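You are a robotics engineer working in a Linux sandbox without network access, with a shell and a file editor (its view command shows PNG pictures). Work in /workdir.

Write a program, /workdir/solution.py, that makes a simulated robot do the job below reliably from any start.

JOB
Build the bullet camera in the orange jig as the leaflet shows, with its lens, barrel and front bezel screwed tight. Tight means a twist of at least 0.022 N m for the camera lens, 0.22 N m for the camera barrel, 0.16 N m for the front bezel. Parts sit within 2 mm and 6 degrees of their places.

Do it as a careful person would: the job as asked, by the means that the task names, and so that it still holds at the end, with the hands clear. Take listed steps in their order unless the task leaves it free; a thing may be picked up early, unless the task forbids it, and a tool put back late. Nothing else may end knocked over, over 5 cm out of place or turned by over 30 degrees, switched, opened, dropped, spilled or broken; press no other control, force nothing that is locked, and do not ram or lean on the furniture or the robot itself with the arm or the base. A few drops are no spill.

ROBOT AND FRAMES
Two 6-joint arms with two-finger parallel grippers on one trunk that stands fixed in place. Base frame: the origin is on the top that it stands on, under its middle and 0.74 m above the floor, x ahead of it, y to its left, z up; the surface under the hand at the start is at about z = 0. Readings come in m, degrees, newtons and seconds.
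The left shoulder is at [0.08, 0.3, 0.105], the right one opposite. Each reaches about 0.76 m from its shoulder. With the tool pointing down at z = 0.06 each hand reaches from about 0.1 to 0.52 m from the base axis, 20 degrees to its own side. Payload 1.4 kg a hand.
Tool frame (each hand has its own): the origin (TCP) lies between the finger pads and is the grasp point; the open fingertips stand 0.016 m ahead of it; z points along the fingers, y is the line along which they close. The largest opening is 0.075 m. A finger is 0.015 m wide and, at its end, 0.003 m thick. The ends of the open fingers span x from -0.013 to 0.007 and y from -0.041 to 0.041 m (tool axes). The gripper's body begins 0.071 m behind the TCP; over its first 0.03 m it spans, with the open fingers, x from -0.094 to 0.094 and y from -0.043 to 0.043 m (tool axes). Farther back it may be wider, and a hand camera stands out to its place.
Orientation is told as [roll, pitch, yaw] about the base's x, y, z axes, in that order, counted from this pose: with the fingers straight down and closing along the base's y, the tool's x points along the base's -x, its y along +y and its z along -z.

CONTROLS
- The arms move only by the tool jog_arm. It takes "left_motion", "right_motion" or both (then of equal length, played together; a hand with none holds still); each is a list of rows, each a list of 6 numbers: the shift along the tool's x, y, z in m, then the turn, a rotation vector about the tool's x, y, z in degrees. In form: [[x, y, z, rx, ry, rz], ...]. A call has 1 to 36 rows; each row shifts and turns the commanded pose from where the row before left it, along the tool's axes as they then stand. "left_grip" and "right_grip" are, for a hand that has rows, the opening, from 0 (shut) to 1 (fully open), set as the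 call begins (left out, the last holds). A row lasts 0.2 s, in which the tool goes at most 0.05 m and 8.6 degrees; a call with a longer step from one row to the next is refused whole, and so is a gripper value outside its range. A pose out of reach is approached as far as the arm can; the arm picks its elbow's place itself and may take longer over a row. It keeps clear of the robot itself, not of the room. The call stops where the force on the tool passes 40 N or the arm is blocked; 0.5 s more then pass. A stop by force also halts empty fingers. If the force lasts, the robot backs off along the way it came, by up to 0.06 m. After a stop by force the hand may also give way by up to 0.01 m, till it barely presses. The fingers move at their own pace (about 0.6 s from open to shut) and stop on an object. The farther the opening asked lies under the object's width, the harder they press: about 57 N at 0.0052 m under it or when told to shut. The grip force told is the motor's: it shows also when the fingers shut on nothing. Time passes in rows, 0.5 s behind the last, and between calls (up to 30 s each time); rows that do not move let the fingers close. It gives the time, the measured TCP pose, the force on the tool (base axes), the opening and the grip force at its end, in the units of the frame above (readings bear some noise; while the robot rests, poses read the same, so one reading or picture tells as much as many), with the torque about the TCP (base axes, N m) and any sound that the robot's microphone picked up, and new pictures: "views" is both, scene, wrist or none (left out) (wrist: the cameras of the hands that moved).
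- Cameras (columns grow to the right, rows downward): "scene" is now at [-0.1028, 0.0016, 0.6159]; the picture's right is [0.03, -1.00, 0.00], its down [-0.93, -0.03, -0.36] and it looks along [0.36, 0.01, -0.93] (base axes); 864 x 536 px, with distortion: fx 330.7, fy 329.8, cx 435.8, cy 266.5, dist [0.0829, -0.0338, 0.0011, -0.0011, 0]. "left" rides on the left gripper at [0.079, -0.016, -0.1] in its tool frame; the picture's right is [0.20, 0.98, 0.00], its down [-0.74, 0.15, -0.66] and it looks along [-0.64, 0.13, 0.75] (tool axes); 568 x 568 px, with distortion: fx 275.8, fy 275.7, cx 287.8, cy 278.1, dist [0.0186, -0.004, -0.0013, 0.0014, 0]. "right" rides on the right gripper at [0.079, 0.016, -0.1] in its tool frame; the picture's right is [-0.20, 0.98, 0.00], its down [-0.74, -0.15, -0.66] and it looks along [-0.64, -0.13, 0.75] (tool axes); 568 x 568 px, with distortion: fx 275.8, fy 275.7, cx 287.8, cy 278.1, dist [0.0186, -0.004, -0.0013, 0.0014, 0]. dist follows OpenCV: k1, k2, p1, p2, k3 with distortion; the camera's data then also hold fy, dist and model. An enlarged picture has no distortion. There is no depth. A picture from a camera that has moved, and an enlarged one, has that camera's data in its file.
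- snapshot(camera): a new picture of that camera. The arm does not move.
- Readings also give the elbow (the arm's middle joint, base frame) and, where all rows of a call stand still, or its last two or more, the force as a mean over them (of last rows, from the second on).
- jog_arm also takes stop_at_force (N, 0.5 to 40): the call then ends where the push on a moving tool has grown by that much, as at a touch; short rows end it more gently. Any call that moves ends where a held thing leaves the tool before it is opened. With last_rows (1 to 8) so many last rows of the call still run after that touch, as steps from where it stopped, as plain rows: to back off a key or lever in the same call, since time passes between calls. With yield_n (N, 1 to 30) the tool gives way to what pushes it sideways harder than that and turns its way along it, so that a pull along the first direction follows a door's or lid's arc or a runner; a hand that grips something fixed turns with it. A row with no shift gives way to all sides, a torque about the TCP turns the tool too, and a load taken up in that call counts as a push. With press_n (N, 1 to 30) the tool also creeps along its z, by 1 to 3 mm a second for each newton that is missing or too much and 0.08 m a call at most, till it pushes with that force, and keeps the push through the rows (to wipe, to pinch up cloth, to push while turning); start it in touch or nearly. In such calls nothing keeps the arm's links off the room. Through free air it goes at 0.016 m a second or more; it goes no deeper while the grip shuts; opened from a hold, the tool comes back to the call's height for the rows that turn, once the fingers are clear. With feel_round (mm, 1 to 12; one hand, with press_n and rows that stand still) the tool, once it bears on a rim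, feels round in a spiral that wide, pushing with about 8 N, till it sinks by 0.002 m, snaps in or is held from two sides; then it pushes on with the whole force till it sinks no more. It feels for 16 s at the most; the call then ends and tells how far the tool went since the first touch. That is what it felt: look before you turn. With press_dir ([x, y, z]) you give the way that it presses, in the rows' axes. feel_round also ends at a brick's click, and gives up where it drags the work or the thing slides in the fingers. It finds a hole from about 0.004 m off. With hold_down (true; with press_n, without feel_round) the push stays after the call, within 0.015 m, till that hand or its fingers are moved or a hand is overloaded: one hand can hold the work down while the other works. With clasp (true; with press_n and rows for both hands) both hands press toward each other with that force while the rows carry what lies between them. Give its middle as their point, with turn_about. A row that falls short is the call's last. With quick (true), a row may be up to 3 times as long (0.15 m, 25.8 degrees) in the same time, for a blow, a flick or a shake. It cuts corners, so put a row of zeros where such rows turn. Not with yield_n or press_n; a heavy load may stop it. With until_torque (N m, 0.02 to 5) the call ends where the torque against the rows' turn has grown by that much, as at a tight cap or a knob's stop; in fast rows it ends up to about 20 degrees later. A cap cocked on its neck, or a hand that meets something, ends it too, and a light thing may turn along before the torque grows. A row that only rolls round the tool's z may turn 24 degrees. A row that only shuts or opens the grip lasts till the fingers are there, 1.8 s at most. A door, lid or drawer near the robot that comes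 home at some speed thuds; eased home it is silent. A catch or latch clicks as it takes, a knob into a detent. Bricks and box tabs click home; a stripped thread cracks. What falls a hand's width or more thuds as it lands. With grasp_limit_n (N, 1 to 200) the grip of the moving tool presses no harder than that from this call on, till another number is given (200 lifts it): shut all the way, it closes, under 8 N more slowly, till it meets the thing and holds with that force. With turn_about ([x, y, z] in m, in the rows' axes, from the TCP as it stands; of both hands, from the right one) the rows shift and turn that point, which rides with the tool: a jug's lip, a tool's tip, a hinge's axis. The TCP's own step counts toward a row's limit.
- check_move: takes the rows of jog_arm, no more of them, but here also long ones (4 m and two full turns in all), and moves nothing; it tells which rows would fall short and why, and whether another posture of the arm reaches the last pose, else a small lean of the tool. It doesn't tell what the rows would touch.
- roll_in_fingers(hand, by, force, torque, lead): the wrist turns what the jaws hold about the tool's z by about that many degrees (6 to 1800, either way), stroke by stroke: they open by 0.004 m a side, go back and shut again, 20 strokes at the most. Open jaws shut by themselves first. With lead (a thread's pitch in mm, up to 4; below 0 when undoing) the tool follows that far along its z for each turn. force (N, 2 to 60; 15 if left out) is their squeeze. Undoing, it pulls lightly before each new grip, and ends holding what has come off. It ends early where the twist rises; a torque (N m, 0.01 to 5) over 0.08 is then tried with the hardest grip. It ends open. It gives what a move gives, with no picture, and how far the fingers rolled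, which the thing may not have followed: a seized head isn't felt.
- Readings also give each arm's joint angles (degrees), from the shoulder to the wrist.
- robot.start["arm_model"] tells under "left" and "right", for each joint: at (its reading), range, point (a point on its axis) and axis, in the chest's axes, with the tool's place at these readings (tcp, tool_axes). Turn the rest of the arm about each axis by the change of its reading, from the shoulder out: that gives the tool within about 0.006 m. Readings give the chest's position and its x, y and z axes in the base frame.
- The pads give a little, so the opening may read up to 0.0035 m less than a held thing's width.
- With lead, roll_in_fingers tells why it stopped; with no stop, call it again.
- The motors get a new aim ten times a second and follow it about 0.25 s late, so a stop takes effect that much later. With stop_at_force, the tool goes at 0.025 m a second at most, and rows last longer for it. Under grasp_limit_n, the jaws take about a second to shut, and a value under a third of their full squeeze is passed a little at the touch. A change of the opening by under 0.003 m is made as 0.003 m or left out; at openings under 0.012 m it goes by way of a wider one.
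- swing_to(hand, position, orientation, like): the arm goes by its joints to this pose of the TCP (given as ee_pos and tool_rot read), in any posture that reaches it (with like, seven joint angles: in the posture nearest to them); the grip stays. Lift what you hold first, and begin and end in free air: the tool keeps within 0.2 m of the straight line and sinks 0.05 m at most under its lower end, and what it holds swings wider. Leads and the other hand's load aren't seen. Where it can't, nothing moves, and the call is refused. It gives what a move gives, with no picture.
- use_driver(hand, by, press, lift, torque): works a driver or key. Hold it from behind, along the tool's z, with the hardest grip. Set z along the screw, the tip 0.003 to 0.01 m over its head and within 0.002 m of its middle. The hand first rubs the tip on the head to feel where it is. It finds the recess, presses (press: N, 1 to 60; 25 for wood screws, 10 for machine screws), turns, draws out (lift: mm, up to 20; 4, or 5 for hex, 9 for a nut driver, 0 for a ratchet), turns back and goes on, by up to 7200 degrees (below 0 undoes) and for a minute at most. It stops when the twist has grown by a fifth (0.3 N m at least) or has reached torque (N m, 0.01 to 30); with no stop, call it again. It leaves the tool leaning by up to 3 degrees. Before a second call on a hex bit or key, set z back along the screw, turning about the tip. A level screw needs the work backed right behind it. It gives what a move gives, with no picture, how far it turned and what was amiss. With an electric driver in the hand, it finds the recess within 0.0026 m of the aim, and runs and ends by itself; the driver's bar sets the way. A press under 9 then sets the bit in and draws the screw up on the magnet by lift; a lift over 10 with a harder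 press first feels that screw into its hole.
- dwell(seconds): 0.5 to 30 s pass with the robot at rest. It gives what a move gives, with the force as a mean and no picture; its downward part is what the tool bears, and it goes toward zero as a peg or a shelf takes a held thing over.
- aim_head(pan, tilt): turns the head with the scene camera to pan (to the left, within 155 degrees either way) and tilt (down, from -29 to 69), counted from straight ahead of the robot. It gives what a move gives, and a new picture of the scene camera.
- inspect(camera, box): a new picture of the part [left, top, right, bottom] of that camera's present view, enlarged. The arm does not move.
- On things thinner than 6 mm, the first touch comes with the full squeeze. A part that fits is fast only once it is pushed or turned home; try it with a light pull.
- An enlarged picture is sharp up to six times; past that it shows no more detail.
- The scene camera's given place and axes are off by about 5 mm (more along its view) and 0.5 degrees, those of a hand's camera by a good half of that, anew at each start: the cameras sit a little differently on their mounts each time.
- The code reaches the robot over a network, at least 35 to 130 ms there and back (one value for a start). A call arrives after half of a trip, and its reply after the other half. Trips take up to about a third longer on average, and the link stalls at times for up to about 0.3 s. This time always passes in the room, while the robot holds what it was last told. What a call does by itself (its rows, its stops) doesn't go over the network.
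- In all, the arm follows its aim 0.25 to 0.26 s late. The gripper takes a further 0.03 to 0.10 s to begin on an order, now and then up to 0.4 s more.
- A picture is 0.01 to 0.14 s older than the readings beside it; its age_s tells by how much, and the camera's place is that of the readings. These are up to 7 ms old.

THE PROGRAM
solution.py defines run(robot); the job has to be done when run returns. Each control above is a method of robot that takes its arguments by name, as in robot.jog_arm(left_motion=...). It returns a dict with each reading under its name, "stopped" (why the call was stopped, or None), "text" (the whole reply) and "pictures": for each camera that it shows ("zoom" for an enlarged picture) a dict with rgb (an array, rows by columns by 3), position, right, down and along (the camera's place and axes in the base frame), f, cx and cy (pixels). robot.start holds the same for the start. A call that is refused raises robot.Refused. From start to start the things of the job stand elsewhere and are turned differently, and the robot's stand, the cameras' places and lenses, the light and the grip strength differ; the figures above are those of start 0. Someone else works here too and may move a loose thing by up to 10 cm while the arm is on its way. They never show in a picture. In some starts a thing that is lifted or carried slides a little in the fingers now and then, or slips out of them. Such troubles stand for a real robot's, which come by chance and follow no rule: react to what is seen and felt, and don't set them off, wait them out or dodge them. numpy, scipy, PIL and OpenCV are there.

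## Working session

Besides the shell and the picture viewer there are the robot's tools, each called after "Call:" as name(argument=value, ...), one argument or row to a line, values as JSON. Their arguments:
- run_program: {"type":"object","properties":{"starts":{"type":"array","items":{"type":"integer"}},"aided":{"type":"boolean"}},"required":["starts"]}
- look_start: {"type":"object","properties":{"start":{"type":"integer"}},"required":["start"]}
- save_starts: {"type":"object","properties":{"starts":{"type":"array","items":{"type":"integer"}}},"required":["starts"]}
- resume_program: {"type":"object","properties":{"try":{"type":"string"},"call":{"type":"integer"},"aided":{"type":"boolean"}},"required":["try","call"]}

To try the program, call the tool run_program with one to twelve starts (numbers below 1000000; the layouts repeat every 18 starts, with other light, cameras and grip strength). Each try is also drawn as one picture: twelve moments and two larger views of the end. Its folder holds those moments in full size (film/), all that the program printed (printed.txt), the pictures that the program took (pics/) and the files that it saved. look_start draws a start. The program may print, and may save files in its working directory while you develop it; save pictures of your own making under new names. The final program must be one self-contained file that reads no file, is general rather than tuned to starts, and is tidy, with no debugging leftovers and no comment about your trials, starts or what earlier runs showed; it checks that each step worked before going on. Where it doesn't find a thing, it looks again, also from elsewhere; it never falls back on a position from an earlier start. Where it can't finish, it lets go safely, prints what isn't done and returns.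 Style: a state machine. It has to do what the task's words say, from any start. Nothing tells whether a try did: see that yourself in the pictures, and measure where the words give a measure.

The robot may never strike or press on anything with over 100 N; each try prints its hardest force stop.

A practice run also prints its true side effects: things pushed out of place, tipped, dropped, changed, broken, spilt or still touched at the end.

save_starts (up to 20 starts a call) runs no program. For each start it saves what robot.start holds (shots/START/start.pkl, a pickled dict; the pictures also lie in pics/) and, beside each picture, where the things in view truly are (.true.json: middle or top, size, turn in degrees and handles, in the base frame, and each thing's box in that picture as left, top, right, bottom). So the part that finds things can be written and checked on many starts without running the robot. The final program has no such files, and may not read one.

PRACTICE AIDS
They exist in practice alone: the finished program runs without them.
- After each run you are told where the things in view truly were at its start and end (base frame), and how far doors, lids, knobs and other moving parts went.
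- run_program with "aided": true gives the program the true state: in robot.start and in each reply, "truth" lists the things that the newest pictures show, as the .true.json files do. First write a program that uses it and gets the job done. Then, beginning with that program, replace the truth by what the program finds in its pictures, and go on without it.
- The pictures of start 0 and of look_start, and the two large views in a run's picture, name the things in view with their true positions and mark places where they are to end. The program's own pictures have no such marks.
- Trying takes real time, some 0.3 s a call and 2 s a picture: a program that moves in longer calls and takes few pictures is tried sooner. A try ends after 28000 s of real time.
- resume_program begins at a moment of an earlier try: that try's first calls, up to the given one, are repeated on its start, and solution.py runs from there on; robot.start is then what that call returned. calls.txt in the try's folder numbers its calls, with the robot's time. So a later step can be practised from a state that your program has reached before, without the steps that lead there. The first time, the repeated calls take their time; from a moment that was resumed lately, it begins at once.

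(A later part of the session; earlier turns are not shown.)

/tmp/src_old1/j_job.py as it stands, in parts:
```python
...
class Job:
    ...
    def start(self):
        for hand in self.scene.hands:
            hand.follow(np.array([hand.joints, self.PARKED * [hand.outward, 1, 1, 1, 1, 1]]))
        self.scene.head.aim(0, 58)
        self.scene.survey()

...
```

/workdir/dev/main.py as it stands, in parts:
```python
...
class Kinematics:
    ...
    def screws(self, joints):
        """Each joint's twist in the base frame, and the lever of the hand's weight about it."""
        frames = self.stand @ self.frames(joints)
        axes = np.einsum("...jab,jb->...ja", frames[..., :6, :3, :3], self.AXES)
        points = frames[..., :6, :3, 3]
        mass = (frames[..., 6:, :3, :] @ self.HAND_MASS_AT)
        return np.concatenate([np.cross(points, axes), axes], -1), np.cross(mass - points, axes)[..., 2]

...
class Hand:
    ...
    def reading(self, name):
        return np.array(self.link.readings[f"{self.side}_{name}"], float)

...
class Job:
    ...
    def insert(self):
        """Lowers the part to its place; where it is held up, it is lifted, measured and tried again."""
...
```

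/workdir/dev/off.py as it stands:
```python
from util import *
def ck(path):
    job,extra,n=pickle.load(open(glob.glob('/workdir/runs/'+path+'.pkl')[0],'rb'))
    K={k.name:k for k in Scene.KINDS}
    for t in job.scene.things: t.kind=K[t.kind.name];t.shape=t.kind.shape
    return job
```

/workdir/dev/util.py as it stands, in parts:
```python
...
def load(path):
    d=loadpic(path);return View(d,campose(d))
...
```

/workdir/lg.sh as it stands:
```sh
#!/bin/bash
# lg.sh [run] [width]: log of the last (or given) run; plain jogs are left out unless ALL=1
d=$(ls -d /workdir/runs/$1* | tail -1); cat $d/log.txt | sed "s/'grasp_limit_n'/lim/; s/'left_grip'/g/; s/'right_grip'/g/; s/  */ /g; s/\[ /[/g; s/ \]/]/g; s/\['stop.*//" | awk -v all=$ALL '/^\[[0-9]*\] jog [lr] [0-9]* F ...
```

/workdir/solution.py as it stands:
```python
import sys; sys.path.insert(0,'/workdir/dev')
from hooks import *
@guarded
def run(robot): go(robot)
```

View /tmp/m.png

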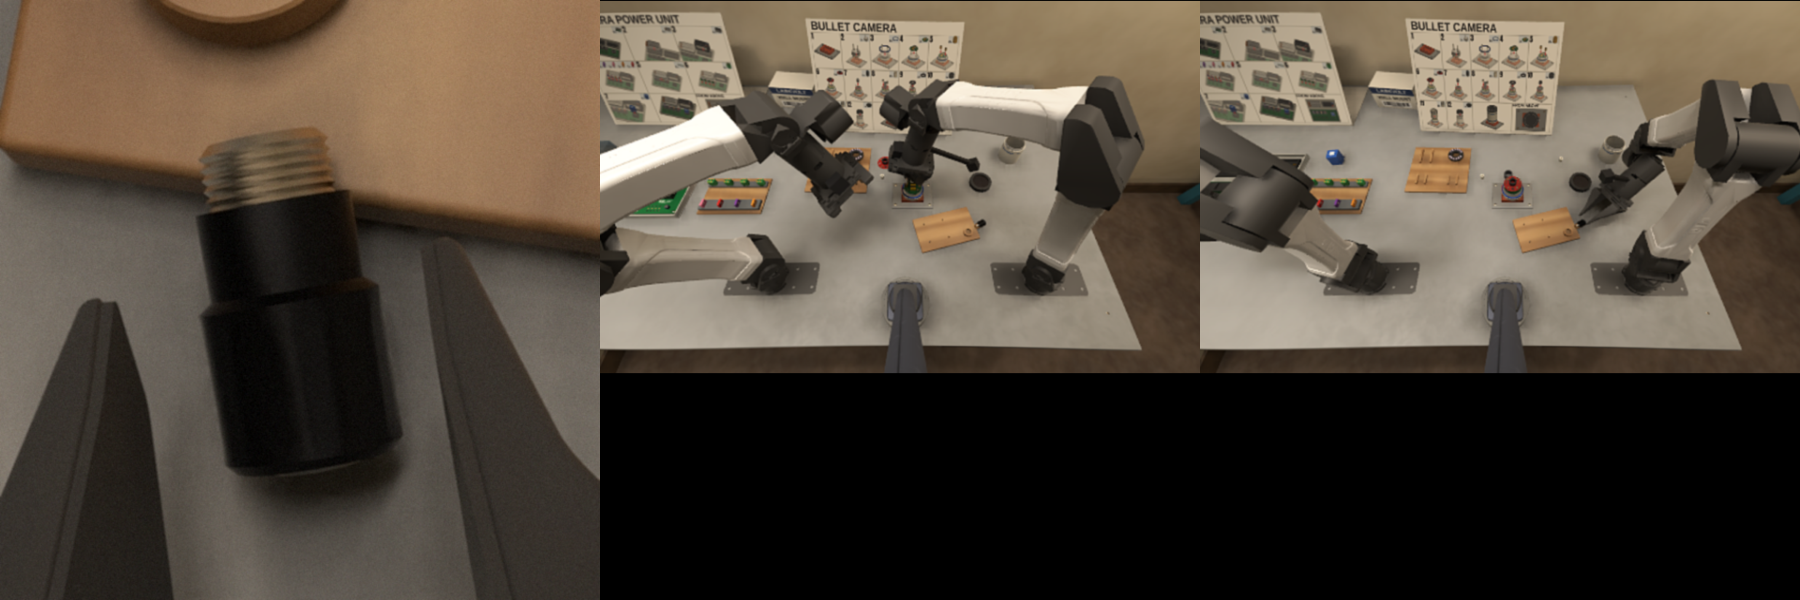

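```bash
cd /workdir && ./lg.sh 040_start33 135 | sed -n '/^\[49[0-9]\]/p;/^\[50[0-9]\]/p;/^\[51[0-9]\]/p;/^\[52[0-4]\]/p' | grep -v "settled"; echo; ./lg.sh 040_start6 135 | sed -n '/^\[9[0-9]\]/p;/^\[10[0-9]\]/p;/^\[11[0-4]\]/p' | grep -v "settled"
```

```text
[490] lower 0.6 errs [0.8 -0.2 1.2 1. 0.6]
[493] jog r 2 {lim: 20, g: 0.0} F [-2.3, -2.8, 0.6] [0.03, -0.03, 0.0] w44.6 15.8 t 801.2 
[493] == lift 9 diode ring r 1335s [335. 104. 20.] t0 y-104.0
[495] see r diode ring ok s0.76 v0.96 m1.5 [0.1 1.1 -0.9] [331.3 109.6 42.] t0.1 y100.1 #204
[495] == carry 9 diode ring r 1340s [335. 104. 46.] t0 y-104.0
[498] see r sensor board ok s0.79 v0.64 m1.2 [0.3 -0.4 -0.4] [275.9 -64.1 62.5] t0.3 y86.8 #205
[498] see r diode ring ok s0.73 v0.96 m0.5 [-0. 0.1 -0.8] [275.9 -62.5 110.] t0.2 y87.1 #206
[501] == insert 9 diode ring r 1361s [277. -69. 107.] t0 y-117.0
[502] see r sensor board ok s0.82 v0.61 m1.8 [0.5 -0. -0.1] [275.8 -64. 62.5] t0.3 y86.8 #207
[502] see r camera lens ok s0.79 v0.34 m1.5 [0.3 0.6 -2.6] [275.8 -64. 70.] t0.4 y56.1 #208
[502] see r diode ring ok s0.75 v0.96 m0.4 [-0. 0.1 -0.6] [275.5 -63.9 103.4] t0.2 y87.0 #209
[503] see l sensor board ok s0.78 v0.73 m1.1 [-0.3 0.2 -0.1] [275.8 -64. 62.5] t0.3 y86.7 #210
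[503] see l camera lens ok s0.69 v0.36 m1.4 [-0.9 2.3 -3.4] [275.8 -64. 69.9] t0.3 y56.1 #211
[503] see l diode ring ok s0.70 v0.69 m1.0 [0. 0.1 0.4] [275.4 -64. 103.6] t0.4 y87.0 #212
[505] see r sensor board ok s0.80 v0.61 m2.8 [-0.7 0.1 0.] [275.9 -64.1 62.5] t0.3 y86.7 #213
[505] see r diode ring ok s0.72 v0.96 m0.4 [-0. 0. -0.3] [275.2 -63.6 102.1] t0.4 y86.8 #214
[515] lower 8.7 errs [0.8 0.7 0.6 0.8 2.9 5.3]
[517] see r sensor board ok s0.79 v0.63 m0.8 [-0. 0.1 -0.2] [275.8 -64.1 62.5] t0.3 y86.6 #215
[517] see r camera lens ok s0.75 v0.35 m1.3 [0. 0.8 -2.8] [275.8 -64.1 69.9] t0.4 y56.0 #216
[517] see r diode ring ok s0.72 v0.96 m0.3 [0. 0.1 -0.3] [275.9 -64.2 103.2] t0.5 y86.3 #217
[518] see l sensor board ok s0.76 v0.73 m0.9 [0.1 -0. -0.3] [276. -64. 62.5] t0.3 y86.7 #218
[518] see l camera lens ok s0.66 v0.34 m1.7 [-0.1 0.7 -0.8] [276.1 -64. 70.] t0.5 y56.0 #219
[518] see l diode ring ok s0.69 v0.68 m0.9 [-0. -0.3 -0.] [276.2 -64. 103.1] t0.3 y86.4 #220
[521] see r sensor board ok s0.80 v0.62 m1.0 [0.1 0.1 0.1] [276. -64. 62.5] t0.3 y86.7 #221
[521] see r camera lens ok s0.79 v0.34 m1.1 [0.1 0.7 -2.7] [276. -64. 70.] t0.5 y56.0 #222
[521] see r diode ring ok s0.72 v0.96 m0.4 [-0. 0. -0.2] [276.5 -63.7 101.8] t0.2 y86.5 #223

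[90] see s jig ok s0.80 v0.64 m1.4 [-0.3 -0.1 4.] [277.1 81.5 -0.] t0.0 y90.2 #52
[92] see r jig ok s0.78 v0.57 m3.6 [0.8 0.2 0.8] [277. 81.5 -0.] t0.0 y90.2 #53
[92] see r tail cap ok s0.71 v0.93 m0.6 [-0.1 0. -0.4] [277.5 82.2 19.8] t0.1 y-89.9 #54
[99] lower 3.4 errs [-0.7 1.5 3.4]
[101] see r jig ok s0.80 v0.58 m2.3 [0.1 -0.6 3.] [277. 81.5 -0.] t0.0 y90.2 #55
[101] see r tail cap ok s0.73 v0.93 m0.3 [-0. 0. -0.3] [277.1 80.8 23.2] t0.3 y-89.8 #56
[102] see s jig ok s0.79 v0.63 m1.3 [-0.3 0. 4.] [277. 81.5 -0.] t0.0 y90.2 #57
[105] see r jig ok s0.84 v0.57 m1.9 [-0.2 -0.6 2.3] [277. 81.6 -0.] t0.0 y90.2 #58
[105] see r tail cap ok s0.71 v0.94 m0.2 [-0. 0. -0.3] [277.2 80.8 20.7] t0.2 y-89.8 #59
[112] lower 3.6 errs [-2. -0.1 1.4 3.6]
[114] see r jig ok s0.80 v0.57 m3.0 [0.5 0.9 0.5] [277. 81.6 -0.] t0.0 y90.2 #60
[114] see r tail cap ok s0.71 v0.95 m0.2 [-0. 0. -0.3] [277.9 81.4 19.8] t0.3 y-89.9 #61
```

```bash
cd /workdir && grep "^\[106\] *jog\|^\[110\] *CHECK" runs/040_start9/log.txt | cut -c80-400; cat > /tmp/q.py <<'EOT'
import sys; sys.path.insert(0,'/workdir/dev')
from off import *
for n in (71,78,106):
    j=ck('040_start9/ck/%d'%n)
    for h in j.scene.hands[n<100:2-(n>100)]: print(n,h.side,h.joints/DEG,h.aimed_joints/DEG,h.reading('joint angles'),(h.arm.sag*h.arm.screws(h.joints)[1]/DEG).round(1))
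for d in sorted(glob.glob('/workdir/runs/040_*')):
    n=max(int(os.path.basename(f)[:-4]) for f in glob.glob(d+'/ck/*'));j=ck(os.path.basename(d)+'/ck/%d'%n)
    print(d[-7:],*[(h.arm.offset/DEG).round(1) for h in j.scene.hands])
print([x['range'] for x in pickle.load(open('/workdir/shots/9/start.pkl','rb'))['arm_model']['right']['joints']])
EOT
python3 /tmp/q.py
```

```text
ft hand out of reach, approached as far as the arm can: row 22 (row 22: the arm can't take that pose from this posture; short by 0.021 m and 3.0 degrees)"]
 12, 13, 14, 15 (row 1: joint 4 at its end (1 is at the shoulder); short by 0.254 m and 88.0 degrees; another posture of the arm reaches the last pose)
71 right [ 37.07  46.07  44.73  82.23  -3.07 -26.64] [ 37.11  46.65  43.68  85.33  -3.02 -26.61] [ 37.1  46.    0.   44.8  82.2  86.9 -26.6] [ 0.   0.3 -0.2  0.1 -0.   0. ]
78 right [31.78 46.79 43.42 81.71 -3.07 27.92] [31.86 46.7  43.68 85.36 -3.04 27.93] [31.8 46.9  0.  43.3 81.8 86.9 27.9] [ 0.   0.3 -0.2  0.1  0.  -0. ]
106 left [ 155.87  -37.97  104.93  163.21    4.32 -138.04] [ 156.02  -37.97  104.93  163.21    4.32 -138.04] [ 21.6 -55.8   0.  102.9  82.6  92.6 -43.5] [-0.  -0.1  0.  -0.9 -0.1 -0. ]
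start11 [ 0.3  0.4  0.2 -0.2  1.9 -0.3] [-0.2  0.4  0.2  2.1  0.3 -1. ]
start12 [ 0.3  0.6 -0.2  1.2  0.5  3.9] [-0.2  0.3  0.4 -0.4 -0.4 -1.3]
start18 [-0.   0.6  0.4 -1.1 -1.5  0.8] [-0.3 -0.7  0.9  3.4  1.3 -2.5]
start20 [0.3 0.7 0.7 1.3 0.4 3.6] [-0.2  0.4  0.8 -0.1  2.  -0.9]
start25 [ 0.2  0.2 -0.2  0.   1.4  0.6] [-0.6  0.1  0.7  2.7 -2.2 -1.1]
_start3 [-0.2  0.6 -0.5 -0.4  0.   0.6] [ 0.2 -0.3 -0.  -1.9 -0.3  1.2]
start31 [ 0.   0.5 -0.8  0.2  2.   2.1] [ 0.2  0.4 -0.6  0.9  0.9 -0.3]
start33 [-0.2  0.7  0.3 -2.4 -2.2  0.3] [-0.1  0.7  0.1  1.1 -1.6  5.2]
_start4 [ 0.3  0.6 -0.4  1.5  1.1  2. ] [-0.6  0.5  0.8  1.6 -1.4 -1.1]
_start6 [0.3 0.7 0.2 1.6 1.3 0.7] [ 0.2  0.4  0.2 -0.2  0.4 -3.7]
_start8 [ 0.4  0.7  0.1  0.1  1.  -0.9] [ 0.1  0.4  1.  -1.3  1.2  1. ]
_start9 [ 0.6  0.2  0.7 -0.6  2.4 -3.2] [-0.2  1.1 -0.   3.9  2.5 -1.4]Traceback (most recent call last):
  File "/tmp/q.py", line 9, in <module>
    print([x['range'] for x in pickle.load(open('/workdir/shots/9/start.pkl','rb'))['arm_model']['right']['joints']])
                               ~~~~~~~~~~~~~~~~~~~~~~~~~~~~~~~~~~~~~~~~~~~~~~~~~~~~~~~~~~~~~~~~~~~~~~~~~~^^^^^^^^^^
KeyError: 'joints'
```

```bash
cd /workdir; ls; wc -l src/*.py; cat build.sh full.sh; nproc
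```

```text
build.sh
dev
full.sh
lg.sh
mont.py
pics
rep.py
runs
shots
sm.sh
solution.py
src
start0
t.py
v.sh
  111 src/a_geom.py
  153 src/b1_shape.py
  160 src/b2_kinds.py
   94 src/c_arm.py
  171 src/d_vision.py
  105 src/e_search.py
  117 src/f_belief.py
  225 src/g_hand.py
  184 src/h_scene.py
  190 src/i_plan.py
  523 src/j_job.py
 2033 total
#!/bin/bash
cd /workdir; cat src/*.py > dev/main.py; python3 -c "import sys; sys.path.insert(0,'dev'); import main"
#!/bin/bash
# full.sh [run call]: dev solution that runs the whole job, or from a checkpoint
cd /workdir; ./build.sh; a=""; [ -n "$1" ] && a=",('$1',$2)"
cat > solution.py <<EOT
import sys; sys.path.insert(0,'/workdir/dev')
from hooks import *
@guarded
def run(robot): go(robot$a)
EOT
2
```

```bash
cd /workdir; cat src/a_geom.py src/c_arm.py
```

```text
"""Builds the bullet camera in the orange jig.

The parts are found by fitting edge models to enlarged pictures. The same fits
calibrate the arms, whose readings are some degrees off. A state machine then
takes the parts in the leaflet's order: find, plan, pick, fit, screw, check.

Lengths are in mm and angles in radians; a pose is a 4 x 4 matrix.
"""
import re
from contextlib import suppress
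from dataclasses import dataclass, field
from functools import cache, cached_property
from itertools import islice, product

import cv2
import numpy as np
from scipy.spatial import ConvexHull
from scipy.spatial.transform import Rotation

DEG = np.pi / 180
X, Y, Z = np.eye(3)


class Setback(Exception):
    """A step did not work out; the state machine looks again and retries."""


class NoWay(Setback):
    """A move can't be planned; nothing has moved."""


# ---------------------------------------------------------------- poses

def shift(offset):
    """The pose (or stack of poses) of a pure translation."""
    offset = np.asarray(offset, float)
    pose = np.tile(np.eye(4), offset.shape[:-1] + (1, 1))
    pose[..., :3, 3] = offset
    return pose


def lift(height):
    return shift(np.multiply.outer(height, Z))


def turn(axis, angle=1.0):
    """The pose (or stack of poses) of a pure rotation by axis * angle."""
    vector = np.asarray(axis, float) * np.asarray(angle, float)[..., None]
    pose = np.tile(np.eye(4), vector.shape[:-1] + (1, 1))
    matrix = Rotation.from_rotvec(vector.reshape(-1, 3)).as_matrix()
    pose[..., :3, :3] = matrix.reshape(vector.shape + (3,))
    return pose


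def turned(pose, axis, angle=1.0):
    """The pose turned about an outer axis through its own origin."""
    origin = pose[..., :3, 3]
    return shift(origin) @ turn(axis, angle) @ shift(-origin) @ pose


def inv(pose):
    return np.linalg.inv(pose)


def apply(pose, points):
    return points @ np.swapaxes(pose[..., :3, :3], -1, -2) + pose[..., None, :3, 3]


def from_twist(twist):
    return shift(twist[..., :3]) @ turn(twist[..., 3:])


def to_twist(pose):
    return np.concatenate([pose[..., :3, 3], Rotation.from_matrix(pose[..., :3, :3]).as_rotvec()], -1)


def adjoint(pose):
    """Maps a small twist in the pose's own axes to the outer axes."""
    rotation = pose[:3, :3]
    result = np.zeros((6, 6))
    result[:3, :3] = result[3:, 3:] = rotation
    result[:3, 3:] = np.cross(pose[:3, 3], rotation.T).T
    return result


def between(start, end, count):
    """Poses along the straight way from start (left out) to end."""
    share = np.arange(1, count + 1)[:, None] / count
    return start @ from_twist(share * to_twist(inv(start) @ end))


def norm(vector):
    return np.linalg.norm(vector, axis=-1)


def unit(vector):
    return vector / (norm(vector)[..., None] + 1e-12)


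def wrap(angle):
    return (angle + np.pi) % (2 * np.pi) - np.pi


def yaw_of(pose):
    return np.arctan2(pose[..., 1, 0], pose[..., 0, 0])


def tilt_of(pose):
    return np.arccos(np.clip(pose[..., 2, 2], -1, 1))


# ---------------------------------------------------------------- arms

class Kinematics:
    """One arm's geometry, as read from its motors and as calibrated.

    Its six angles have the same sense in both arms: the tool's rotation is
    Rz(q0) Ry(q1 + q2 + q3) Rx(q4) Rz(q5).
    """
    SHOULDER = np.array([20.0, 0, 105])
    UPPER_ARM = np.array([0, 0, 264.0])
    FOREARM = np.array([-60.0, 0, 245])
    WRIST = np.array([0, 0, 74.0])
    HAND = np.array([44, 0, 166.3])
    HAND_MASS_AT = np.array([-37.0, 0, -110, 1])
    AXES = np.array([Z, Y, Y, Y, X, Z])
    LIMITS = np.array([[-145, -87, 8, -87, -80, -117], [145, 117, 174, 87, 80, 117]]) * DEG
    LINKS = {1: Shape().box((36, 50), -35, 300, rims=(0, 0)),
             2: Shape().box((40, 36), -30, 275, (-50, 0), (0, 0)),
             3: Shape().tube(36, -30, 45, rims=(0, 0)).box((66, 31), 45, 105, (-33, 0), (0, 0))}

    def __init__(self, foot):
        self.foot = foot
        self.offset = np.zeros(6)
        self.sag = np.zeros(6)
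        self.stand = np.eye(4)

    def frames(self, joints):
        """The frames of the six joints and of the tool, as read."""
        links = [self.foot, self.SHOULDER, self.UPPER_ARM, self.FOREARM, self.WRIST, np.zeros(3)]
        steps = shift(links) @ turn(self.AXES, joints)
        frames = [steps[..., 0, :, :]]
        for index in range(1, 6):
            frames.append(frames[-1] @ steps[..., index, :, :])
        return np.stack(frames + [frames[-1] @ shift(self.HAND)], -3)

    def read_pose(self, joints):
        return self.frames(joints)[..., 6, :, :]

    def read_joints(self, pose):
        """The inverse of read_pose; NaN where the arm is too short."""
        wrist = pose[..., :3, 3] - pose[..., :3, :3] @ self.HAND - self.foot
        swing = np.arctan2(wrist[..., 1], wrist[..., 0])
        hand = turn(Z, -swing) @ pose
        pitch = np.arctan2(hand[..., 0, 2], hand[..., 2, 2]) % (2 * np.pi)
        out = norm(wrist[..., :2]) - self.SHOULDER[0] - self.WRIST[2] * np.sin(pitch)
        up = wrist[..., 2] - self.SHOULDER[2] - self.WRIST[2] * np.cos(pitch)
        upper, fore = norm(self.UPPER_ARM), norm(self.FOREARM)
        with np.errstate(invalid="ignore"):
            bend = np.arccos((out ** 2 + up ** 2 - upper ** 2 - fore ** 2) / (2 * upper * fore))
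        shoulder = np.arctan2(out, up) - np.arctan2(fore * np.sin(bend), upper + fore * np.cos(bend))
        elbow = bend - np.arctan2(self.FOREARM[0], self.FOREARM[2])
        return np.stack([swing, shoulder, elbow, pitch - shoulder - elbow,
                         -np.arcsin(np.clip(hand[..., 1, 2], -1, 1)),
                         np.arctan2(hand[..., 1, 0], hand[..., 1, 1])], -1)

    def screws(self, joints):
        """Each joint's twist in the base frame, and the lever of the hand's weight about it."""
        frames = self.stand @ self.frames(joints)
        axes = np.einsum("...jab,jb->...ja", frames[..., :6, :3, :3], self.AXES)
        points = frames[..., :6, :3, 3]
        mass = (frames[..., 6:, :3, :] @ self.HAND_MASS_AT)
        return np.concatenate([np.cross(points, axes), axes], -1), np.cross(mass - points, axes)[..., 2]

    def true_pose(self, joints):
        joints = joints + self.offset
        return self.stand @ self.read_pose(joints + self.sag * self.screws(joints)[1])

    def joints_for(self, pose):
        """The inverse of true_pose."""
        sagged = self.read_joints(inv(self.stand) @ pose)
        return sagged - self.sag * self.screws(np.nan_to_num(sagged))[1] - self.offset

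    def links(self, joints):
        """The arm's links as (shape, pose) solids."""
        frames = self.stand @ self.frames(joints + self.offset)
        return [(shape, frames[..., index, :, :]) for index, shape in self.LINKS.items()]

    def elbow_room(self, joints):
        """How much further the elbow may fold before the hand, or sooner its camera, nears the upper arm."""
        elbow, pitch, swing, roll = np.moveaxis(joints[..., 2:], -1, 0) / DEG
        camera_inward = np.exp(-((roll - 8 * np.sign(self.foot[1]) - 0.3 * swing) / 27) ** 2)
        return (173 - 15 * camera_inward - 0.45 * pitch - elbow) * DEG

    def confine(self, joints):
        joints = np.clip(joints, *self.LIMITS)
        joints[..., 2] += np.minimum(self.elbow_room(joints), 0)
        return joints

    def slack(self, pose):
        """How far the joint nearest to its end is from it; below zero if out of reach."""
        joints = self.joints_for(pose)
        slack = np.minimum(joints - self.LIMITS[0], self.LIMITS[1] - joints).min(-1)
        return np.nan_to_num(np.minimum(slack, self.elbow_room(joints)), nan=-1)
```

```bash
cd /workdir; cat src/g_hand.py src/i_plan.py
```

```text
# ---------------------------------------------------------------- the robot

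class Link:
    """Calls the robot and keeps its latest readings."""

    def __init__(self, robot):
        self.robot = robot
        self.readings = dict(robot.start)

    def __call__(self, control, **arguments):
        try:
            reply = getattr(self.robot, control)(**arguments)
        except self.robot.Refused as refusal:
            raise Setback(f"{control} was refused: {refusal}") from refusal
        self.readings.update(reply)
        return reply


def pose_of_picture(picture):
    axes = np.column_stack([picture["right"], picture["down"], picture["along"]])
    return shift(1000 * np.array(picture["position"])) @ turn(Rotation.from_matrix(axes).as_rotvec())


class Camera:
    """A camera on a carrier, the head or a hand, with a mount that is only roughly known."""

    def __init__(self, link, name, carrier, mount):
        self.link, self.name, self.carrier, self.mount = link, name, carrier, mount
        self.lens = link.robot.start["pictures"][name]
        self.size = np.array(self.lens["rgb"].shape[1::-1])

    def guess(self):
        return self.carrier.guess() @ self.mount.guess()

    def pixels(self, points):
        points = apply(inv(self.guess().pose), points)
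        flat = np.clip(points[:, :2] / np.maximum(points[:, 2:], 1), -1.3, 1.3)
        square = (flat ** 2).sum(1, keepdims=True)
        first, second = self.lens.get("dist", (0, 0))[:2]
        return flat * (1 + first * square + second * square ** 2) * self.lens["f"] + [self.lens["cx"], self.lens["cy"]]

    def faces(self, point):
        pixel = self.pixels(point[None])[0]
        return (pixel > 20).all() and (pixel < self.size - 20).all()

    def look(self, points):
        """An enlarged picture that takes in the points."""
        pixels = np.clip(self.pixels(points), 0, self.size)
        half = self.size / 2 * np.clip((np.ptp(pixels, axis=0) / self.size).max(), 1 / 6, 1)
        middle = np.clip((pixels.min(0) + pixels.max(0)) / 2, half, self.size - half)
        box = np.rint([*(middle - half), *(middle + half)]).astype(int).tolist()
        return View(self.link("inspect", camera=self.name, box=box)["pictures"]["zoom"], self.guess().pose)


class Head:
    def __init__(self, link, belief):
        self.link, self.belief = link, belief
        self.pose = pose_of_picture(link.robot.start["pictures"]["scene"])
        self.camera = Camera(link, "scene", self, Unknown(belief, np.eye(4), spread(5, 9, 0.5, 0.5)))

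    def guess(self):
        return self.belief.certain(self.pose)

    def aim(self, pan, tilt):
        self.pose = pose_of_picture(self.link("aim_head", pan=pan, tilt=tilt)["pictures"]["scene"])
        self.camera.mount.loosen(spread(0.5, 0.5, 0.1, 0.1))


class Hand:
    """One arm with its gripper and camera. Poses are true ones; joint angles are as read."""
    WIDEST = 75
    SHORT = "out of reach"
    # What the arm's calibration leaves unexplained, and over what travel that changes.
    WOBBLE, WOBBLE_TRAVEL = spread(0.6, 0.6, 0.17, 0.17), 200
    # The first joint bears no weight, so the arm stays behind its motor by up to this angle.
    BACKLASH = np.array([0.15, 0, 0, 0, 0, 0]) * DEG
    lag = 0 * BACKLASH

    def __init__(self, link, belief, side):
        self.link, self.side = link, side
        self.outward = 1 if side == "left" else -1
        self.arm = Kinematics(ARM_FEET[side])
        self.stand = Unknown(belief, self.arm.stand, spread(10, 4, 0.7, 1))
        self.offset = Unknown(belief, self.arm.offset, np.diag(np.square([1, 1, 1.5, 3, 3, 2])) * DEG ** 2)
        self.arm.sag[:] = np.array([0, 0.0004, 0.0004, 0.01, 0.008, 0]) * DEG
        self.sag = Unknown(belief, self.arm.sag, np.diag(np.square([0, 0.001, 0.002, 0.003, 0.003, 0])) * DEG ** 2)
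        self.wobble = Unknown(belief, np.eye(4), self.WOBBLE)
        mount = inv(self.read_pose) @ pose_of_picture(link.robot.start["pictures"][side])
        self.camera = Camera(link, side, self, Unknown(belief, mount, spread(2.2, 4, 0.25, 0.25)))
        self.aim = self.read_pose
        self.load = None
        self.calibrated = False
        self.troubles = []  # tool poses at which something went wrong

    def reading(self, name):
        return np.array(self.link.readings[f"{self.side}_{name}"], float)

    @property
    def read_pose(self):
        turning = Rotation.from_euler("xyz", self.reading("tool_rot"), degrees=True).as_rotvec()
        return shift(1000 * self.reading("ee_pos")) @ turn(turning) @ turn(Y, np.pi)

    @property
    def joints(self):
        return self.arm.read_joints(self.read_pose) + self.lag

    @property
    def aimed_joints(self):
        return self.arm.read_joints(self.aim)

    @property
    def opening(self):
        return 1000 * float(self.reading("width"))

    @property
    def shape(self):
        return hand_shape(round(self.opening))

    @property
    def pose(self):
        return self.arm.true_pose(self.joints) @ self.wobble.value

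    def guess(self):
        pose = self.arm.true_pose(self.joints)
        screws, levers = self.arm.screws(self.joints + self.arm.offset)
        slopes = (adjoint(self.arm.stand) @ self.stand.slopes
                  + screws.T @ (self.offset.slopes + levers[:, None] * self.sag.slopes))
        return Guess(pose, adjoint(inv(pose)) @ slopes) @ self.wobble.guess()

    def grips(self, part):
        """Whether the fingers stand as far apart as the part is wide."""
        radius = part.kind.grip[0]
        return abs(self.opening + 1.2 - 2 * radius) < min(radius, 3)

    def solids(self):
        return [(self.shape, self.pose)] + self.arm.links(self.joints)

    def joints_for(self, poses):
        return self.arm.joints_for(poses @ inv(self.wobble.value))

    def _jog(self, aims, **options):
        """Sends the rows that lead through the aims; tells why they were cut short, if they were."""
        rows, before, joints = [], self.read_pose, self.joints
        for aim in aims:
            step = to_twist(inv(self.aim) @ aim)
            row = np.r_[np.round(step[:3] / 1000, 4), np.round(step[3:] / DEG, 2)]
            self.aim = self.aim @ from_twist(np.r_[row[:3] * 1000, row[3:] * DEG])
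            rows.append(row.tolist())
        reply = self.link("jog_arm", **{f"{self.side}_motion": rows}, **options)
        reason = reply["stopped"] or (self.SHORT if self.SHORT in reply["text"] else None)
        if reason:
            self.aim, aims = self.read_pose, []
        motors = self.arm.read_joints(self.read_pose)
        for passed in [*(self.arm.read_joints(aim) for aim in aims[:-3]), motors]:
            joints = np.clip(joints, passed - self.BACKLASH, passed + self.BACKLASH)
        self.lag = joints - motors
        moved = to_twist(inv(before) @ self.read_pose)
        keep = np.exp(-(15 + norm(moved[:3]) + 100 * norm(moved[3:])) / self.WOBBLE_TRAVEL)
        self.wobble.become(Guess(from_twist(keep * to_twist(self.wobble.value)), keep * self.wobble.slopes),
                           (1 - keep ** 2) * self.WOBBLE)
        return reason

    def can_follow(self, path):
        """Whether the robot's own check finds the joint angles of path in reach."""
        poses = self.arm.read_pose(path[np.unique(np.linspace(0, len(path) - 1, 25).astype(int))])
        rows = to_twist(inv(poses[:-1]) @ poses[1:]) / np.repeat([1000, DEG], 3)
        verdict = self.link("check_move", **{f"{self.side}_motion": rows.tolist()})["text"]
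        short = re.search(r"fall short: row ([\d, ]+)", verdict)
        return not short or short[1].strip() == "1"

    def follow(self, path, pace=35, rest=0, **options):
        """Moves through the joint angles of path, at pace mm a row, and then rests for so many rows."""
        if not np.isfinite(path).all():
            raise NoWay("a pose is out of reach")
        fine = np.concatenate([path[:1]] + [np.linspace(a, b, 21)[1:] for a, b in zip(path, path[1:])])
        poses = self.arm.read_pose(fine)
        steps = to_twist(inv(poses[:-1]) @ poses[1:])
        effort = np.maximum(norm(steps[:, :3]) / pace, norm(steps[:, 3:]) / (min(pace, 7) * DEG))
        effort = np.r_[0, np.cumsum(effort + 1e-6)]
        marks = np.linspace(0, effort[-1], int(effort[-1]) + 2)[1:]
        aims = list(self.arm.read_pose(np.column_stack([np.interp(marks, effort, angles) for angles in fine.T])))
        aims += aims[-1:] * rest
        for first in range(0, len(aims), 36):
            reason = self._jog(aims[first:first + 36], **options)
            if reason:
                return reason
        return None

    def glide(self, *poses, pace=8, **options):
        """Moves straight from pose to pose."""
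        path = [self.aimed_joints]
        for pose in poses:
            start = self.arm.true_pose(path[-1]) @ self.wobble.value
            path.extend(self.joints_for(between(start, pose, 1 + int(norm(pose[:3, 3] - start[:3, 3]) / 8))))
        return self.follow(np.clip(path, *self.arm.LIMITS), pace, **options)

    def expect_no(self, stop):
        if stop:
            raise Setback(f"the {self.side} arm was stopped: {stop}")

    def error(self, pose):
        """How far the tool is from the pose, in base axes."""
        return self.pose[:3, 3] - pose[:3, 3]

    def trim(self, share):
        """Counts a share of what the tool, at rest in the air, trails its aim as part of the aim."""
        self.aim = self.aim @ from_twist(share * to_twist(inv(self.aim) @ self.read_pose))

    def settle(self, pose, tolerance=0.5, tries=4):
        """Corrects the aim until the tool, free in the air, has truly come to the pose."""
        for attempt in range(tries):
            if norm(self.error(pose) * [1, 1, 0.5]) < tolerance:
                break
            wanted = self.joints_for(pose)
            wanted += np.clip(3 * (wanted - self.joints), -self.BACKLASH, self.BACKLASH)
            self.expect_no(self.follow(np.array([self.aimed_joints, wanted]), 5, rest=1))
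            if norm(self.error(pose)) > 9 * 0.7 ** attempt:
                raise Setback(f"the {self.side} hand met something")
            self.trim(0.35)

    def grip(self, opening, force=200):
        share = float(np.clip(opening / self.WIDEST, 0, 1))
        self._jog([self.aim] * 2, grasp_limit_n=force, **{f"{self.side}_grip": share})


# ---------------------------------------------------------------- planning

AZIMUTHS = np.arange(0, 360, 15) * DEG
PITCHES = np.r_[0, np.outer([7, 14, 22, 30, 40, 50, 58, 75, 90, 105, 130], [1, -1]).ravel()] * DEG
OFFSETS = np.array([[0, 0, 0], [0, 0, -1.5], [0, 0, -3], [0, 0, -4.5], [-2.5, 0, 0], [3.5, 0, 0]])
PLAY = 4  # between a part and each open finger


@cache
def grasps(kind):
    """The tool poses, in a part's axes, that hold it: by azimuth, pitch and offset."""
    _, height, past = kind.grip
    return (turn(Z, AZIMUTHS)[:, None, None] @ shift([0, kind.wall, height]) @ turn(Y, np.pi + PITCHES)[:, None]
            @ shift(OFFSETS + (past - FINGERTIP) * Z))


@cache
def weakness(kind):
    """What speaks against each pitch and offset because little of the pads bears on the part."""
    x, z = (axis.ravel() for axis in np.meshgrid(np.arange(-17, 7, 0.5), np.arange(0, FINGERTIP, 0.25)))
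    inside = np.clip(np.min([FINGERTIP - z, 7 - x, 0.75 * (x + 17.6) - 0.66 * z], axis=0) / 3, 0, 1)
    pad = np.c_[x, np.full(x.size, kind.grip[0] - 0.7), z]
    contact = (kind.shape.distance(apply(grasps(kind)[0], pad)) < 0) @ inside
    share = np.minimum(contact / contact[0, 0], 1)
    return np.where(share > 0.3, 3 * (1 - share) + norm(OFFSETS) / 3, np.inf)


@dataclass
class Move:
    """How a part gets from where it is to a goal."""
    cost: float
    hand: Hand
    grasp: np.ndarray
    goal: np.ndarray


class Planner:
    """Chooses grasps, viewpoints and ways that keep the arms clear of everything known."""

    def __init__(self, scene):
        self.scene = scene
        self.random = np.random.default_rng(0)

    def clearance(self, hand, joints, solids=None):
        """The room around a hand, its load and its forearm at each set of joint angles."""
        solids = solids or self.scene.solids(hand, hand.load) + [TABLE]
        poses = hand.arm.true_pose(joints)
        bodies = [(hand.shape, poses)] + hand.arm.links(joints)[1:]
        if hand.load:
            bodies.append((hand.load.shape, poses @ hand.load.unknown.value))
        return np.min([gap(shape, where, solids) for shape, where in bodies], axis=0)

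    @staticmethod
    def raised(hand, pose, height):
        """The pose, with the fingertips and their load at least that high, leaning as far as the arm needs."""
        lowest = apply(pose, hand.shape.skin)[:, 2].min()
        if hand.load:
            lowest = min(lowest, apply(pose @ hand.load.unknown.value, hand.load.shape.skin)[:, 2].min())
        pose = lift(max(0.0, height - lowest)) @ pose
        angles = np.array(sorted(range(69, -30, -3), key=abs)) * DEG
        leans = turned(pose, unit(np.cross(pose[:3, 3] - hand.arm.foot, Z)), angles)
        return leans[np.minimum(hand.arm.slack(leans), DEG).argmax()]

    def routes(self, hand, goal, solids):
        """Yields paths of joint angles that lead a hand to the goal pose, over and round the solids."""
        start, end = hand.aimed_joints, hand.joints_for(goal)
        short = norm(hand.error(goal)[:2]) < 50
        narrow = []
        for attempt, height in enumerate([0] * int(short) + [85, 120, 160] + [130] * 25):
            vias = [hand.joints_for(self.raised(hand, pose, height)) for pose in (hand.pose, goal)]
            if attempt > 3:
                vias.insert(1, np.mean(vias, 0) + self.random.normal(0, [15, 15, 15, 10, 5, 30]) * DEG)
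            corners = np.clip([start, *vias, end], *hand.arm.LIMITS)
            if not np.isfinite(corners).all():
                continue
            path = hand.arm.confine(np.concatenate([np.linspace(a, b, 2 + int(abs(b - a).max() / DEG / 2))
                                                    for a, b in zip(corners, corners[1:])]))
            path = np.vstack([start, path])
            room = self.clearance(hand, path, solids)
            places = hand.arm.true_pose(path)[:, :3, 3]
            needed = [room[at] - 1 + 0.15 * np.maximum(norm(places - places[at]) - 30, 0) for at in (0, -1)]
            lack = (np.minimum(18, np.minimum(*needed)) - room).max()
            if lack <= 0:
                yield path
            elif lack < 8:
                narrow.append((lack, path))
        yield from (path for _, path in sorted(narrow, key=lambda way: way[0]))

    def viewpoints(self, hand, things, distance, direction=None, avoid=None):
        """Tool poses from which the hand's camera sees the things well, the best first.

        It looks from about that distance, from the given direction, or across the direction to avoid.
        """
        count = 6000
        middle = np.mean([thing.middle for thing in things], 0)
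        yaw, pitch, roll = (self.random.uniform(-1, 1, (count, 3)) * [180, 45, 20] * DEG).T
        poses = turn(Z, yaw) @ turn(Y, np.pi + pitch) @ turn(X, roll)
        sight = unit(np.c_[self.random.uniform([-0.5, -0.7], [0.5, 0.1], (count, 2)), np.ones(count)])
        sight = sight * distance * self.random.uniform(0.9, 1.7, (count, 1))
        poses[:, :3, 3] = middle - apply(poses @ hand.camera.mount.value, sight[:, None])[:, 0]
        poses = poses[(hand.arm.slack(poses) > 5 * DEG) & (poses[:, 2, 3] > 75)]
        poses = np.concatenate([[hand.pose], poses])
        eyes = (poses @ hand.camera.mount.value)[:, :3, 3]
        cost = norm(eyes - middle) / distance + 0.1 * norm(hand.joints_for(poses) - hand.joints)
        if direction is not None:
            cost += 2 * norm(unit(eyes - middle) - unit(direction))
        if avoid is not None:
            cost += 1.5 * (unit(eyes - middle) @ unit(avoid)) ** 2
            cost[0] -= 0.3
        order = np.argsort(cost)[:1200]
        order = order[self.clearance(hand, hand.joints_for(poses[order])) > 28][:40]
        for thing in things:
            solids, pose = self.scene.solids(hand, thing), thing.pose
            for index in order:
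                points = apply(pose, thing.shape.outline(apply(inv(pose), eyes[index])[0])[0])
                seen = in_sight(points, eyes[index], solids + [(hand.shape, poses[index])])
                cost[index] += 3 * (1 - seen.mean()) / len(things)
        return poses[order[cost[order].argsort()]]

    @staticmethod
    def _strain(hand, tools, rise):
        """What speaks against each tool pose, from which the hand has to rise so far, for the arm."""
        slack = np.minimum(hand.arm.slack(tools), hand.arm.slack(lift(rise) @ tools)) / DEG
        lean = (np.pi - tilt_of(tools)) / DEG
        cost = lean / 15 + 3 / np.clip(slack, 2, 12) + 0.3 * hand.arm.joints_for(tools)[..., 5] ** 2
        for trouble in hand.troubles:
            cost += 3 * np.exp(-(((tools - trouble) / [1, 1, 1, 100]) ** 2).sum((-2, -1)))
        return np.where((slack > 1) & (lean < 62), cost, np.inf)

    @staticmethod
    def _crowding(hand, kind, tools, solids):
        """What speaks against each tool pose for lack of room, with the fingers open and shut."""
        room = np.minimum(*(gap(hand_shape(round(2 * (kind.grip[0] + play))), tools, solids) for play in (PLAY, 0)))
        for shape, frames in hand.arm.links(hand.arm.joints_for(tools))[1:]:
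            room = np.minimum(room, gap(shape, frames, solids) - 5)
        return np.where(room > 0.7, 6 / np.clip(room, 0.7, 8) - 0.75, np.inf)

    def can_place(self, hand, tool, rise):
        """Whether a hand has the reach and the room to bring its load down to this tool pose."""
        solids = self.scene.solids(hand.load, *self.scene.hands) + [TABLE]
        return hand.arm.slack(lift([0, rise]) @ tool).min() > -0.5 * DEG and gap(hand.shape, tool, solids) > -1

    def move(self, part, goal, rise, any_turn=False):
        """The best Move of a part to the goal, which it has to come down to by rise."""
        solids = self.scene.solids(part, *self.scene.hands) + [TABLE]
        holds, count = grasps(part.kind), len(AZIMUTHS)
        twists = np.arange(0, count, 1 if any_turn else count // (part.kind.symmetry or count))
        ends = (np.arange(count) + twists[:, None]) % count
        best = Move(np.inf, None, None, None)
        for hand in self.scene.hands:
            tools = np.array([part.pose @ holds, goal @ holds])
            costs = np.array([self._strain(hand, *end) for end in zip(tools, (25, rise))]) + weakness(part.kind) / 2
            unchecked = np.isfinite(costs)
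            while True:
                totals = costs[0] + costs[1][ends]
                twist, *hold = np.unravel_index(np.argsort(totals, None)[:40], totals.shape)
                chosen = np.zeros_like(unchecked)
                chosen[0][tuple(hold)] = chosen[1][ends[twist, hold[0]], hold[1], hold[2]] = True
                chosen &= unchecked
                if totals.min() >= best.cost or not chosen.any():
                    break
                costs[chosen] += self._crowding(hand, part.kind, tools[chosen], solids)
                unchecked &= ~chosen
            if totals.min() < best.cost:
                best = Move(totals.min(), hand, holds[tuple(hold)][0], goal @ turn(Z, AZIMUTHS[twists[twist[0]]]))
        return best

    def resting_places(self, part):
        """Yields poses on the bare table with room for a part and a hand: standing, or else lying."""
        spots = table_grid(15)
        feet = np.where(spots[:, 1:2] > 0, ARM_FEET["left"], ARM_FEET["right"])
        space = Shape().tube(part.shape.radius + 25, 0, 120, rims=(0, 0))
        room = gap(space, shift(spots), self.scene.solids(part, *self.scene.hands))
        cost = norm(spots - part.middle) + 2 * abs(norm(spots - feet) - 280) + abs(spots[:, 1]) - 8 * room
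        handiest = np.argsort(np.where(room > 0, cost, np.inf))[:35:7]
        yield from shift(spots[handiest])
        for spot, foot in zip(spots[handiest], feet[handiest]) if part.kind.may_lie else ():
            top_to_arm = turn(np.cross(Z, unit(foot - spot)), np.pi / 2)
            yield shift(spot + part.kind.grip[0] * Z) @ top_to_arm @ shift(-part.shape.middle)

    def putting_down(self, hand):
        """The tool pose that puts a hand's load on the table."""
        for place in self.resting_places(hand.load):
            tools = place @ turn(Z, AZIMUTHS) @ inv(hand.load.unknown.value)
            cost = self._strain(hand, tools, 10)
            for tool in tools[cost.argsort()[:np.isfinite(cost).sum()]]:
                if self.can_place(hand, lift(4) @ tool, 10):
                    return tool
        raise NoWay(f"there is no place to put the {hand.load.kind.name} down")
```

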